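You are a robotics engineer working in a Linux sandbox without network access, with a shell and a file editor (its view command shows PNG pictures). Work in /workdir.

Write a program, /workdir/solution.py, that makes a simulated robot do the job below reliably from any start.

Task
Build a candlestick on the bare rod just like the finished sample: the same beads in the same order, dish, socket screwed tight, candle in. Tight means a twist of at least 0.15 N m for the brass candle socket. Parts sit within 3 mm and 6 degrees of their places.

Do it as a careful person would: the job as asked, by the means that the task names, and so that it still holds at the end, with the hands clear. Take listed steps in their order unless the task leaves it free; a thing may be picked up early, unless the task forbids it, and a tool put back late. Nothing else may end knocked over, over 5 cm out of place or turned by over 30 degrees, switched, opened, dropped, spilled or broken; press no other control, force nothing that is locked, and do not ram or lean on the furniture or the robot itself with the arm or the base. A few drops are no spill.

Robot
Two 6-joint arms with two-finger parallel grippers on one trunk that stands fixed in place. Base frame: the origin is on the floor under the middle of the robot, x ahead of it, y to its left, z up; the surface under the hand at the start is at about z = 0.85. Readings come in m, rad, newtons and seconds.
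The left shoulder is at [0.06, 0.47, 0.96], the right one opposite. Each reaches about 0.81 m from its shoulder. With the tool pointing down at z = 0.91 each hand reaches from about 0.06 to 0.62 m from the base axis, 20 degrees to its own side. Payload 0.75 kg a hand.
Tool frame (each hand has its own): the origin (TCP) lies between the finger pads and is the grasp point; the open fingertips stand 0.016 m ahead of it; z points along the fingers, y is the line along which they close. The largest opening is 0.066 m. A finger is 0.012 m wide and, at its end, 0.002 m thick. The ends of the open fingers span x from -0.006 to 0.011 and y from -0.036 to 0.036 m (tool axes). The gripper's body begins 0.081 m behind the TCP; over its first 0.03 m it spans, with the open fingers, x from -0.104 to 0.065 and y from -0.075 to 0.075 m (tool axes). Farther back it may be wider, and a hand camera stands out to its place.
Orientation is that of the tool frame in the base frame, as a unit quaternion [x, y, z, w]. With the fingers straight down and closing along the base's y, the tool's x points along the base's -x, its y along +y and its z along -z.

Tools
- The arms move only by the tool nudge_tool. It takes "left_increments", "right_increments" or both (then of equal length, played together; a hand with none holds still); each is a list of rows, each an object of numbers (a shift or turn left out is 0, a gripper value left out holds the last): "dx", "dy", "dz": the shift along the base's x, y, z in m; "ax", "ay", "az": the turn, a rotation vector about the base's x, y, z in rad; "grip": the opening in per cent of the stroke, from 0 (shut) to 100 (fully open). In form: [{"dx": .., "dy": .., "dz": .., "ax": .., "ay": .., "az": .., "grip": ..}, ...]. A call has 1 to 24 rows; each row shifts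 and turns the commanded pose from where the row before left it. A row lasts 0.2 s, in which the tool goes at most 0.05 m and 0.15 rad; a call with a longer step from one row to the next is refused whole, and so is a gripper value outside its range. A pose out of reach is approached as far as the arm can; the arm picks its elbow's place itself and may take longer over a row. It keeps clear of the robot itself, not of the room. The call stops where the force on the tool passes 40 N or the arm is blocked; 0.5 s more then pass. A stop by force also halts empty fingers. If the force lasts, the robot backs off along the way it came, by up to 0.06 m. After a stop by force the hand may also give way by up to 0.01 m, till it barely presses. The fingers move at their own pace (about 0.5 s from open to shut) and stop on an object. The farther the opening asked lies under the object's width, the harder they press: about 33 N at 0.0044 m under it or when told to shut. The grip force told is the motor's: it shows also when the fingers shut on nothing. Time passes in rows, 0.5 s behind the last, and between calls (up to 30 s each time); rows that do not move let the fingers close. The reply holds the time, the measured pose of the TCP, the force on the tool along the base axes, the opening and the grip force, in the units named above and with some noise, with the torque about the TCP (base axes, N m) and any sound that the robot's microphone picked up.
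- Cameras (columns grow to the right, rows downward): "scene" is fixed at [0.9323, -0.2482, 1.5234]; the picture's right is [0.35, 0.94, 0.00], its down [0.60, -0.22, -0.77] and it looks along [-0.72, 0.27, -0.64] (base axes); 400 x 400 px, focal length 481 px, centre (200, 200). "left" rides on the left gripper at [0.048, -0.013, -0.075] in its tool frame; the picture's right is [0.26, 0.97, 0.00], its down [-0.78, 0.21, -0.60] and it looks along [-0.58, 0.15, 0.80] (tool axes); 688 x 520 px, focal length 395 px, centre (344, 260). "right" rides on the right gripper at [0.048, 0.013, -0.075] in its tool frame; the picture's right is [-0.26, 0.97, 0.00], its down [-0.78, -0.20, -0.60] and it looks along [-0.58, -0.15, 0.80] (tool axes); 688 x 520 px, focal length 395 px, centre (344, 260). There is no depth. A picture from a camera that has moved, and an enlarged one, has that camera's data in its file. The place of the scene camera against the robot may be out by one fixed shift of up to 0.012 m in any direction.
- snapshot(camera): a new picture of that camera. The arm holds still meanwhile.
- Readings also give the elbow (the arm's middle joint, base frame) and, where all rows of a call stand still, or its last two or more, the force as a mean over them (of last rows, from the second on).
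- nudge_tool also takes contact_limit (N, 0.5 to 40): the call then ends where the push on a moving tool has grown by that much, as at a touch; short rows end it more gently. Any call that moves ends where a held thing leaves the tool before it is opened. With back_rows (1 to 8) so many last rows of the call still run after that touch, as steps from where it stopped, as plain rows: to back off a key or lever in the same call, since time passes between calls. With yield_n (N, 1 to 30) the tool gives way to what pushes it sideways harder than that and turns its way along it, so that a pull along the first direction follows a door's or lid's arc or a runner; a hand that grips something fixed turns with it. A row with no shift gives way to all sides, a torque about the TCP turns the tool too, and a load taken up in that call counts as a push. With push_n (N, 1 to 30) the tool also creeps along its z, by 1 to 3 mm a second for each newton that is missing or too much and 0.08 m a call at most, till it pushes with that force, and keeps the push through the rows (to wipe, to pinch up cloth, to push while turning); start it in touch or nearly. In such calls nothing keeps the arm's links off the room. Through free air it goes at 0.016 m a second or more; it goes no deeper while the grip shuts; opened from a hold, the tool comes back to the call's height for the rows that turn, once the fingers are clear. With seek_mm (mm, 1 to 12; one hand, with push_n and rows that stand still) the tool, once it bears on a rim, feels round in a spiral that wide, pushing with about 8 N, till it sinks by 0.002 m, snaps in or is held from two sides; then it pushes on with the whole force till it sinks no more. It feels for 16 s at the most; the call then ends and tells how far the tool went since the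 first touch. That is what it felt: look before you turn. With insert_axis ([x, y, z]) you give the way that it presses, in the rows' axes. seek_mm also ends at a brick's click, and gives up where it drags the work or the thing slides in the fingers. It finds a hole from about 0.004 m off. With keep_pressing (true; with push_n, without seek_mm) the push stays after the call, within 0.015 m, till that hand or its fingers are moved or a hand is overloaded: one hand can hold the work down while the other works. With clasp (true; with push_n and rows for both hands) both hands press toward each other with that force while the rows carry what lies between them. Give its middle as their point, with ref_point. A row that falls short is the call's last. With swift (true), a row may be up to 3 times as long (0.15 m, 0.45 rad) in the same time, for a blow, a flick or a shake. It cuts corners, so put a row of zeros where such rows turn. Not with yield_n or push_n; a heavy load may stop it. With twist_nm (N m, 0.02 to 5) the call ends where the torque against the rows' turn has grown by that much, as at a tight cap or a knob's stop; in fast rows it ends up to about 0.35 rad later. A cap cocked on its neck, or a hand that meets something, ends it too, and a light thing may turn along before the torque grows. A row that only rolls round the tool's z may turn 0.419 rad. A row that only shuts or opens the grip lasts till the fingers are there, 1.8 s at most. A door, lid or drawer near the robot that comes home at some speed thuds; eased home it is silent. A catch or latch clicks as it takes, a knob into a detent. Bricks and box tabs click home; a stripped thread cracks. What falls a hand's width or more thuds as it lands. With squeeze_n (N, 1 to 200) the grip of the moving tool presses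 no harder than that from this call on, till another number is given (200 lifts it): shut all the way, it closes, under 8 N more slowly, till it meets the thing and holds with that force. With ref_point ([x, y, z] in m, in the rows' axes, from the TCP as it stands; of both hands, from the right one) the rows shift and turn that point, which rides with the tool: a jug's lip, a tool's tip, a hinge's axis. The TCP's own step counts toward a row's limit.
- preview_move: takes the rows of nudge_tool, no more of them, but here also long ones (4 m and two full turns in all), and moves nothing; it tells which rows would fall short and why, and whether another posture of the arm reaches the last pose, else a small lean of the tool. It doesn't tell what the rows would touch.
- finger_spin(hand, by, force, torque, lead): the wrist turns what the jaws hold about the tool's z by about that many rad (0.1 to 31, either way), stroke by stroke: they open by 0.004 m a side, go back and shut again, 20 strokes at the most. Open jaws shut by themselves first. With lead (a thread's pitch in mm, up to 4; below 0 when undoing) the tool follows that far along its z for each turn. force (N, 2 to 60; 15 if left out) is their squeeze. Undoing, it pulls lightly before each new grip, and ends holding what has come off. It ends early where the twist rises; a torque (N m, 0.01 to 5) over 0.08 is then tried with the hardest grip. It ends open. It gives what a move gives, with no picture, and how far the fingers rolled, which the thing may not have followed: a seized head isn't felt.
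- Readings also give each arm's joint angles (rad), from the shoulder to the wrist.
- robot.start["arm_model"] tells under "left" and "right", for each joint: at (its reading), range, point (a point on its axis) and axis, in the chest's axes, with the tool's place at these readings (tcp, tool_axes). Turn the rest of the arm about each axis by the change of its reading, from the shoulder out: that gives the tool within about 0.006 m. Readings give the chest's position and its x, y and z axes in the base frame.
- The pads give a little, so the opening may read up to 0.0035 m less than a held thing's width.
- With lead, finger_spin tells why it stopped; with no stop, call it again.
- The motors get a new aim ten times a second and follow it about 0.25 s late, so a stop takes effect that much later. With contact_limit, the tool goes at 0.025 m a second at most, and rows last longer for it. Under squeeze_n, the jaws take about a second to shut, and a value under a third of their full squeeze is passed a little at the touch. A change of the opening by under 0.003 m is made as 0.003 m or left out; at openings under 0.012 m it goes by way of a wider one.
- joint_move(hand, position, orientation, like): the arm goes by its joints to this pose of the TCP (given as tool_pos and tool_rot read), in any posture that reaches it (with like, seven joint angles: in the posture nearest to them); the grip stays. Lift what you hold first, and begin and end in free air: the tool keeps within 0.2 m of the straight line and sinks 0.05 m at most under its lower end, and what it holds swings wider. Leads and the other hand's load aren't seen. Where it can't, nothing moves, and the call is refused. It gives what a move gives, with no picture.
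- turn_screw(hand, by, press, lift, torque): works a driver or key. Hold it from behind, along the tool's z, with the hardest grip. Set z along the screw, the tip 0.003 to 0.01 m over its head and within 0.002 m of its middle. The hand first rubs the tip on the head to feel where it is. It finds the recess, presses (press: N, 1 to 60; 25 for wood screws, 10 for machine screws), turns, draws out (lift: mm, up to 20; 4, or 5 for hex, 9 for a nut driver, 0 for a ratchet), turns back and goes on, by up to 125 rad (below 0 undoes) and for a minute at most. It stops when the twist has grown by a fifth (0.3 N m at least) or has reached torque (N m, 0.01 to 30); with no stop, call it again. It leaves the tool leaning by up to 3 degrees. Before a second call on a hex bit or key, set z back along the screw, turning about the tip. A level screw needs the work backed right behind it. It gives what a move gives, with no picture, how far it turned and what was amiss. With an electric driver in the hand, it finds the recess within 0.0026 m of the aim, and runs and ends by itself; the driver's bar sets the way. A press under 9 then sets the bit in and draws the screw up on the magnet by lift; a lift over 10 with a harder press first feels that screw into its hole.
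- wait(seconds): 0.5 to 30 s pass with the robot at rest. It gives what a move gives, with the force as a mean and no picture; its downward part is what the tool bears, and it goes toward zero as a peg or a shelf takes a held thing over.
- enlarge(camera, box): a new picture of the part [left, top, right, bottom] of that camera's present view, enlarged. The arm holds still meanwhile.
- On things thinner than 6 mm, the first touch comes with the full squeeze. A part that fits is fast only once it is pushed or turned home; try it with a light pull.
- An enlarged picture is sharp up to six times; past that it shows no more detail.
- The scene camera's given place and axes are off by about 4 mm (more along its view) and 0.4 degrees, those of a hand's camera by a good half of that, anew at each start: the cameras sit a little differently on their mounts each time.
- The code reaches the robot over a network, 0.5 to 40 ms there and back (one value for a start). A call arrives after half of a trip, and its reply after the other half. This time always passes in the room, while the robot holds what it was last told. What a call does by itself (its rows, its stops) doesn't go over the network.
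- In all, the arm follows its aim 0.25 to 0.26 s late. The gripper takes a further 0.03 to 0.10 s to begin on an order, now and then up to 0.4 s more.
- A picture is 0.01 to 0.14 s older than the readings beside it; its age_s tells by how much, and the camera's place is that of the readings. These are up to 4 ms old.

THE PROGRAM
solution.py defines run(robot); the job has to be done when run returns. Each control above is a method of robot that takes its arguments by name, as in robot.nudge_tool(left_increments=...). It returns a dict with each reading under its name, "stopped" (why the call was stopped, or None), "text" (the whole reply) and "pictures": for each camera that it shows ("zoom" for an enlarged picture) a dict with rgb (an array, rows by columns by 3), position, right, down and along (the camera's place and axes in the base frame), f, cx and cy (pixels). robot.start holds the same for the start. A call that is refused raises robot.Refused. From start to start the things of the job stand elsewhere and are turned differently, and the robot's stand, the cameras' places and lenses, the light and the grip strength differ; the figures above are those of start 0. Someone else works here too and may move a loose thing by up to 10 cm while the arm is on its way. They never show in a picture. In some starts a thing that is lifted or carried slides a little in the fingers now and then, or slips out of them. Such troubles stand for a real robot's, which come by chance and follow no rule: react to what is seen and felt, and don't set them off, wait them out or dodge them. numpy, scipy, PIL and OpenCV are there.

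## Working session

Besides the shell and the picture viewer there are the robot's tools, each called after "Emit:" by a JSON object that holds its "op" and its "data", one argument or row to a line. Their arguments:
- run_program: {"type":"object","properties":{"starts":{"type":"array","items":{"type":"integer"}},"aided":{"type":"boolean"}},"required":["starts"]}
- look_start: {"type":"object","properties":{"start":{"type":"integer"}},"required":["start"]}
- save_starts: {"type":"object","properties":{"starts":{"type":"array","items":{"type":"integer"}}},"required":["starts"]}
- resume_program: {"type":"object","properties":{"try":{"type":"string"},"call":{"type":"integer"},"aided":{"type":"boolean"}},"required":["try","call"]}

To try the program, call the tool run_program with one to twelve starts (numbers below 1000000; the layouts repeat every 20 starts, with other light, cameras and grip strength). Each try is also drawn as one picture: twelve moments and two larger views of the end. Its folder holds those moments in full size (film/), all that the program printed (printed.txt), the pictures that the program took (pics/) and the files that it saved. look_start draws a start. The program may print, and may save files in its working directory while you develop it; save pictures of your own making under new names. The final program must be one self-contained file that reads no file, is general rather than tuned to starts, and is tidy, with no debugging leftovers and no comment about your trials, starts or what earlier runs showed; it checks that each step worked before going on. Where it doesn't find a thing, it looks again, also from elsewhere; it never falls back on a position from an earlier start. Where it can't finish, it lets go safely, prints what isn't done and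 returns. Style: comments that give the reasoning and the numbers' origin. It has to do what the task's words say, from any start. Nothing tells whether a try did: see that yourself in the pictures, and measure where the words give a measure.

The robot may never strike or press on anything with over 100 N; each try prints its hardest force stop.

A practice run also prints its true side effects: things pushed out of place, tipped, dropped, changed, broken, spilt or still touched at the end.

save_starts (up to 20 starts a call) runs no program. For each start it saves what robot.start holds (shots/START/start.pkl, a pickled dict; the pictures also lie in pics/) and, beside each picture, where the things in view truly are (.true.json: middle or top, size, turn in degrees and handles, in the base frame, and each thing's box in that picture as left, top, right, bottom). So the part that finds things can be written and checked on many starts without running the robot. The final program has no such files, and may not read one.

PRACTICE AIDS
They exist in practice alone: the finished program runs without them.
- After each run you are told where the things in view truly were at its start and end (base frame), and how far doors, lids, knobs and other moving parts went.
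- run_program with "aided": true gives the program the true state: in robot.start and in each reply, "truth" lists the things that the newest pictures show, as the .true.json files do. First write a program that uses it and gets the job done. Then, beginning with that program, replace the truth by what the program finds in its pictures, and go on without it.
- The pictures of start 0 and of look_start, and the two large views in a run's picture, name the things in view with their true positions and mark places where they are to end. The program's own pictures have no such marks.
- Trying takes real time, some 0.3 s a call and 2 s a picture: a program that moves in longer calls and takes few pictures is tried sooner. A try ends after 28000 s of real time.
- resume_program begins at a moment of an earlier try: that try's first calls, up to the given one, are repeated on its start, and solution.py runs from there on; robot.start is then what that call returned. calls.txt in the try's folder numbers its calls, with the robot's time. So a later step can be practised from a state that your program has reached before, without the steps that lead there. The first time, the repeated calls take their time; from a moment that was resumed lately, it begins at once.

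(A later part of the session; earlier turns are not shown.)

View /tmp/set_054.png

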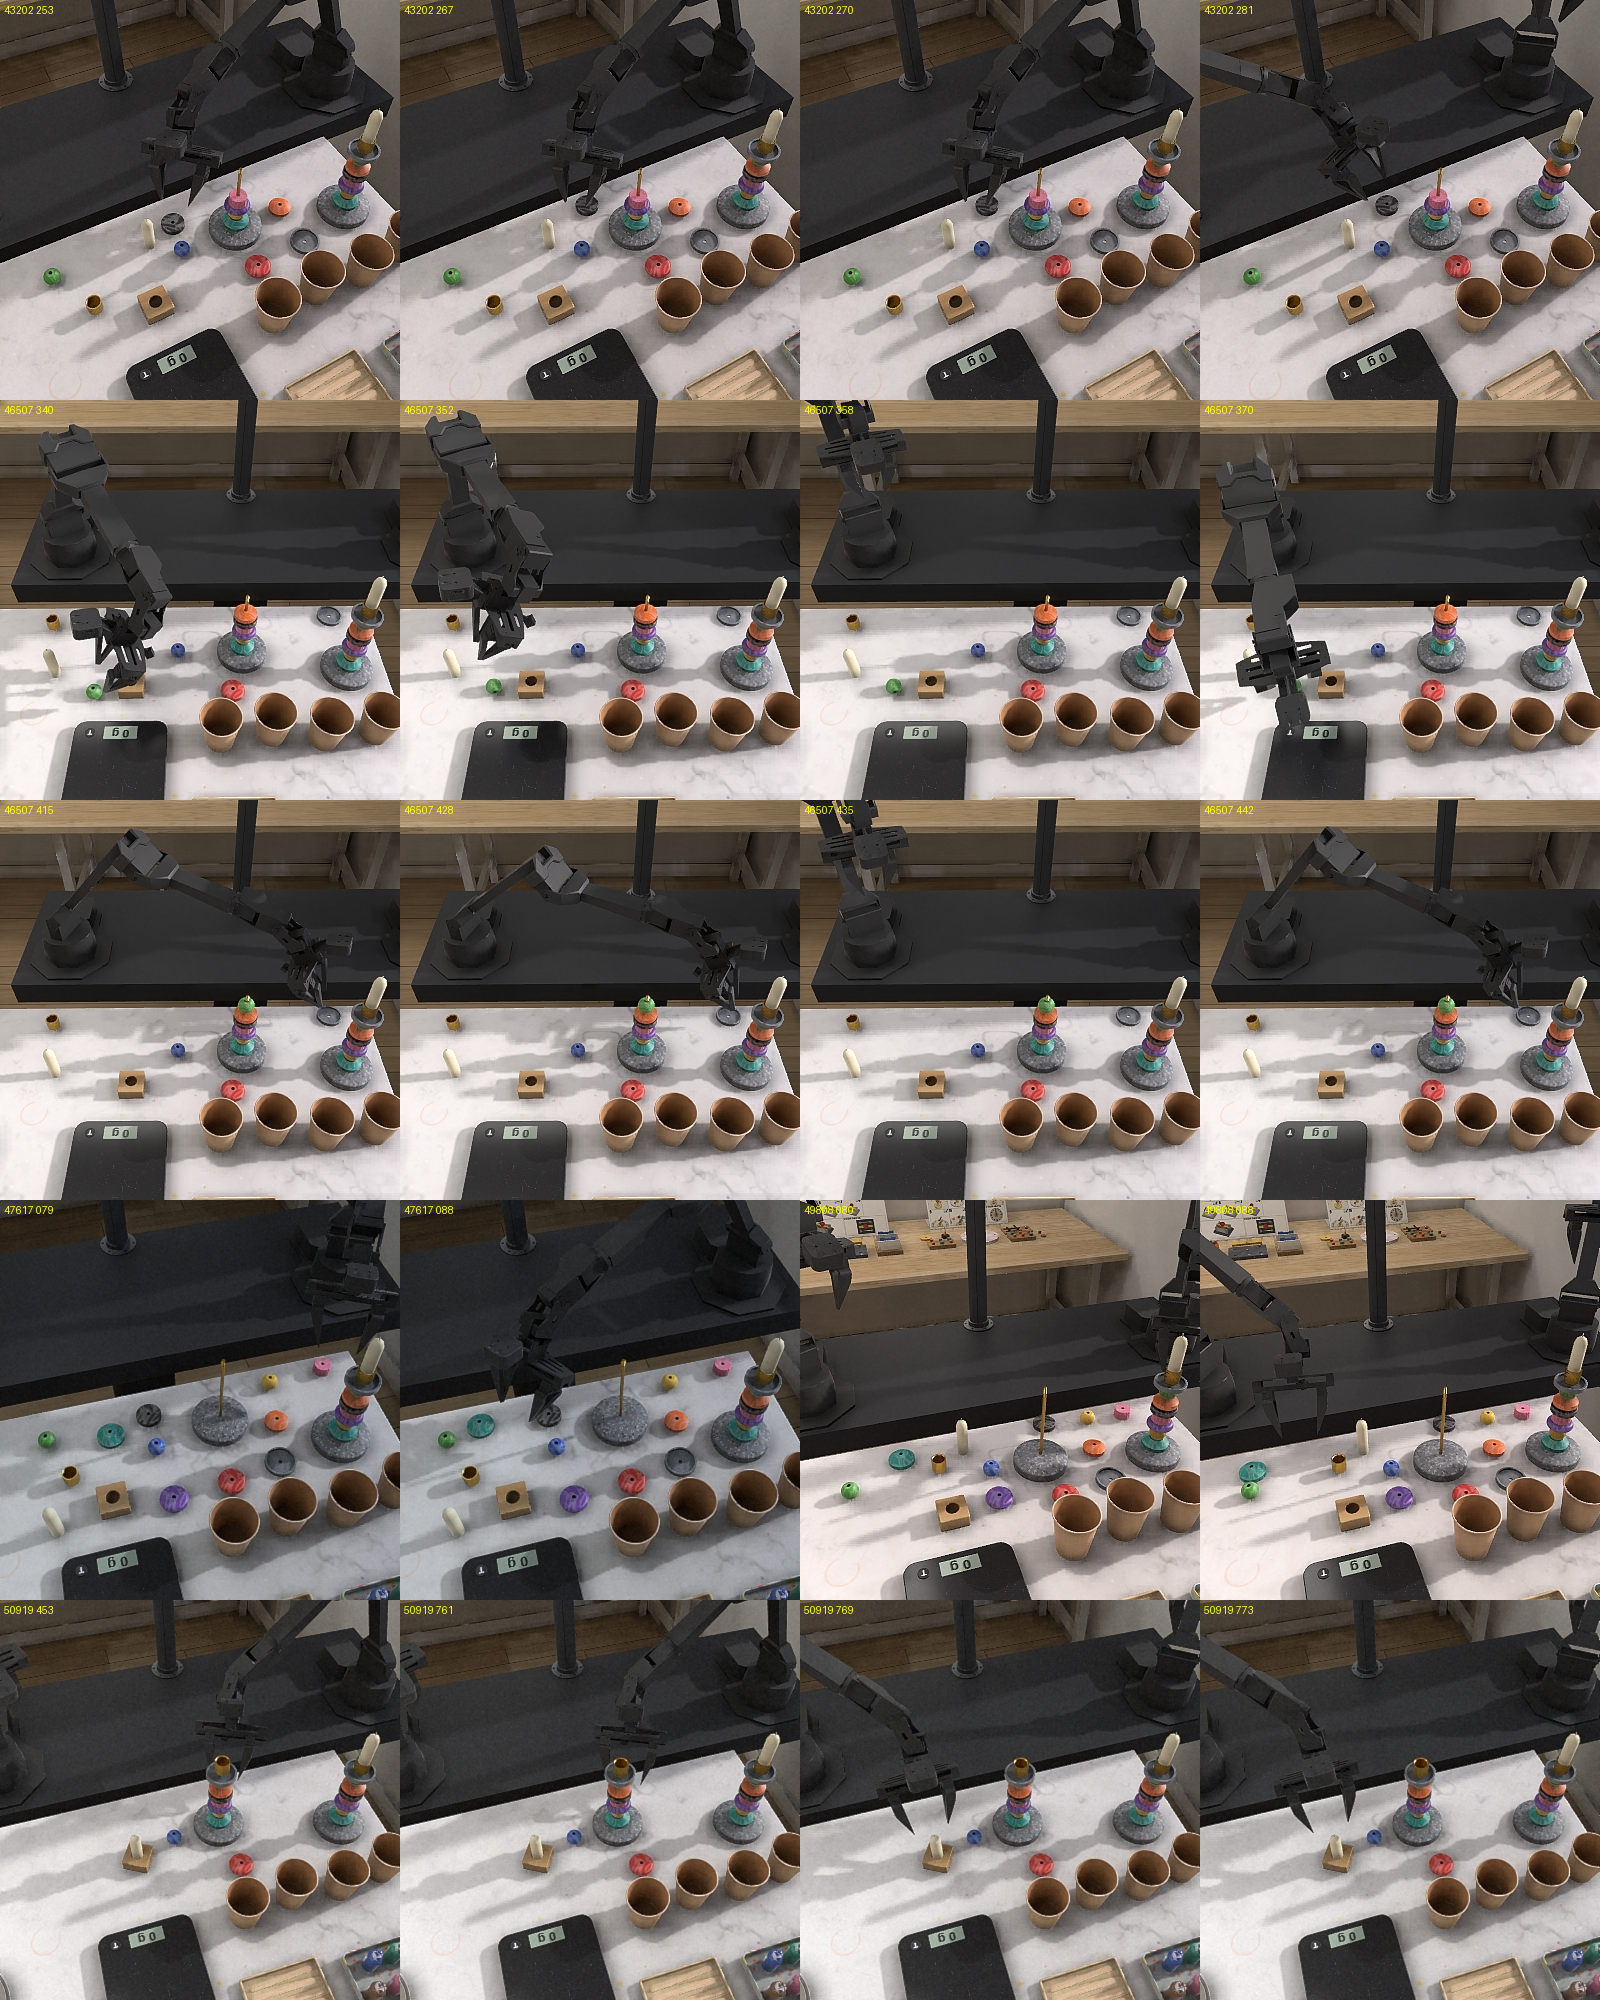

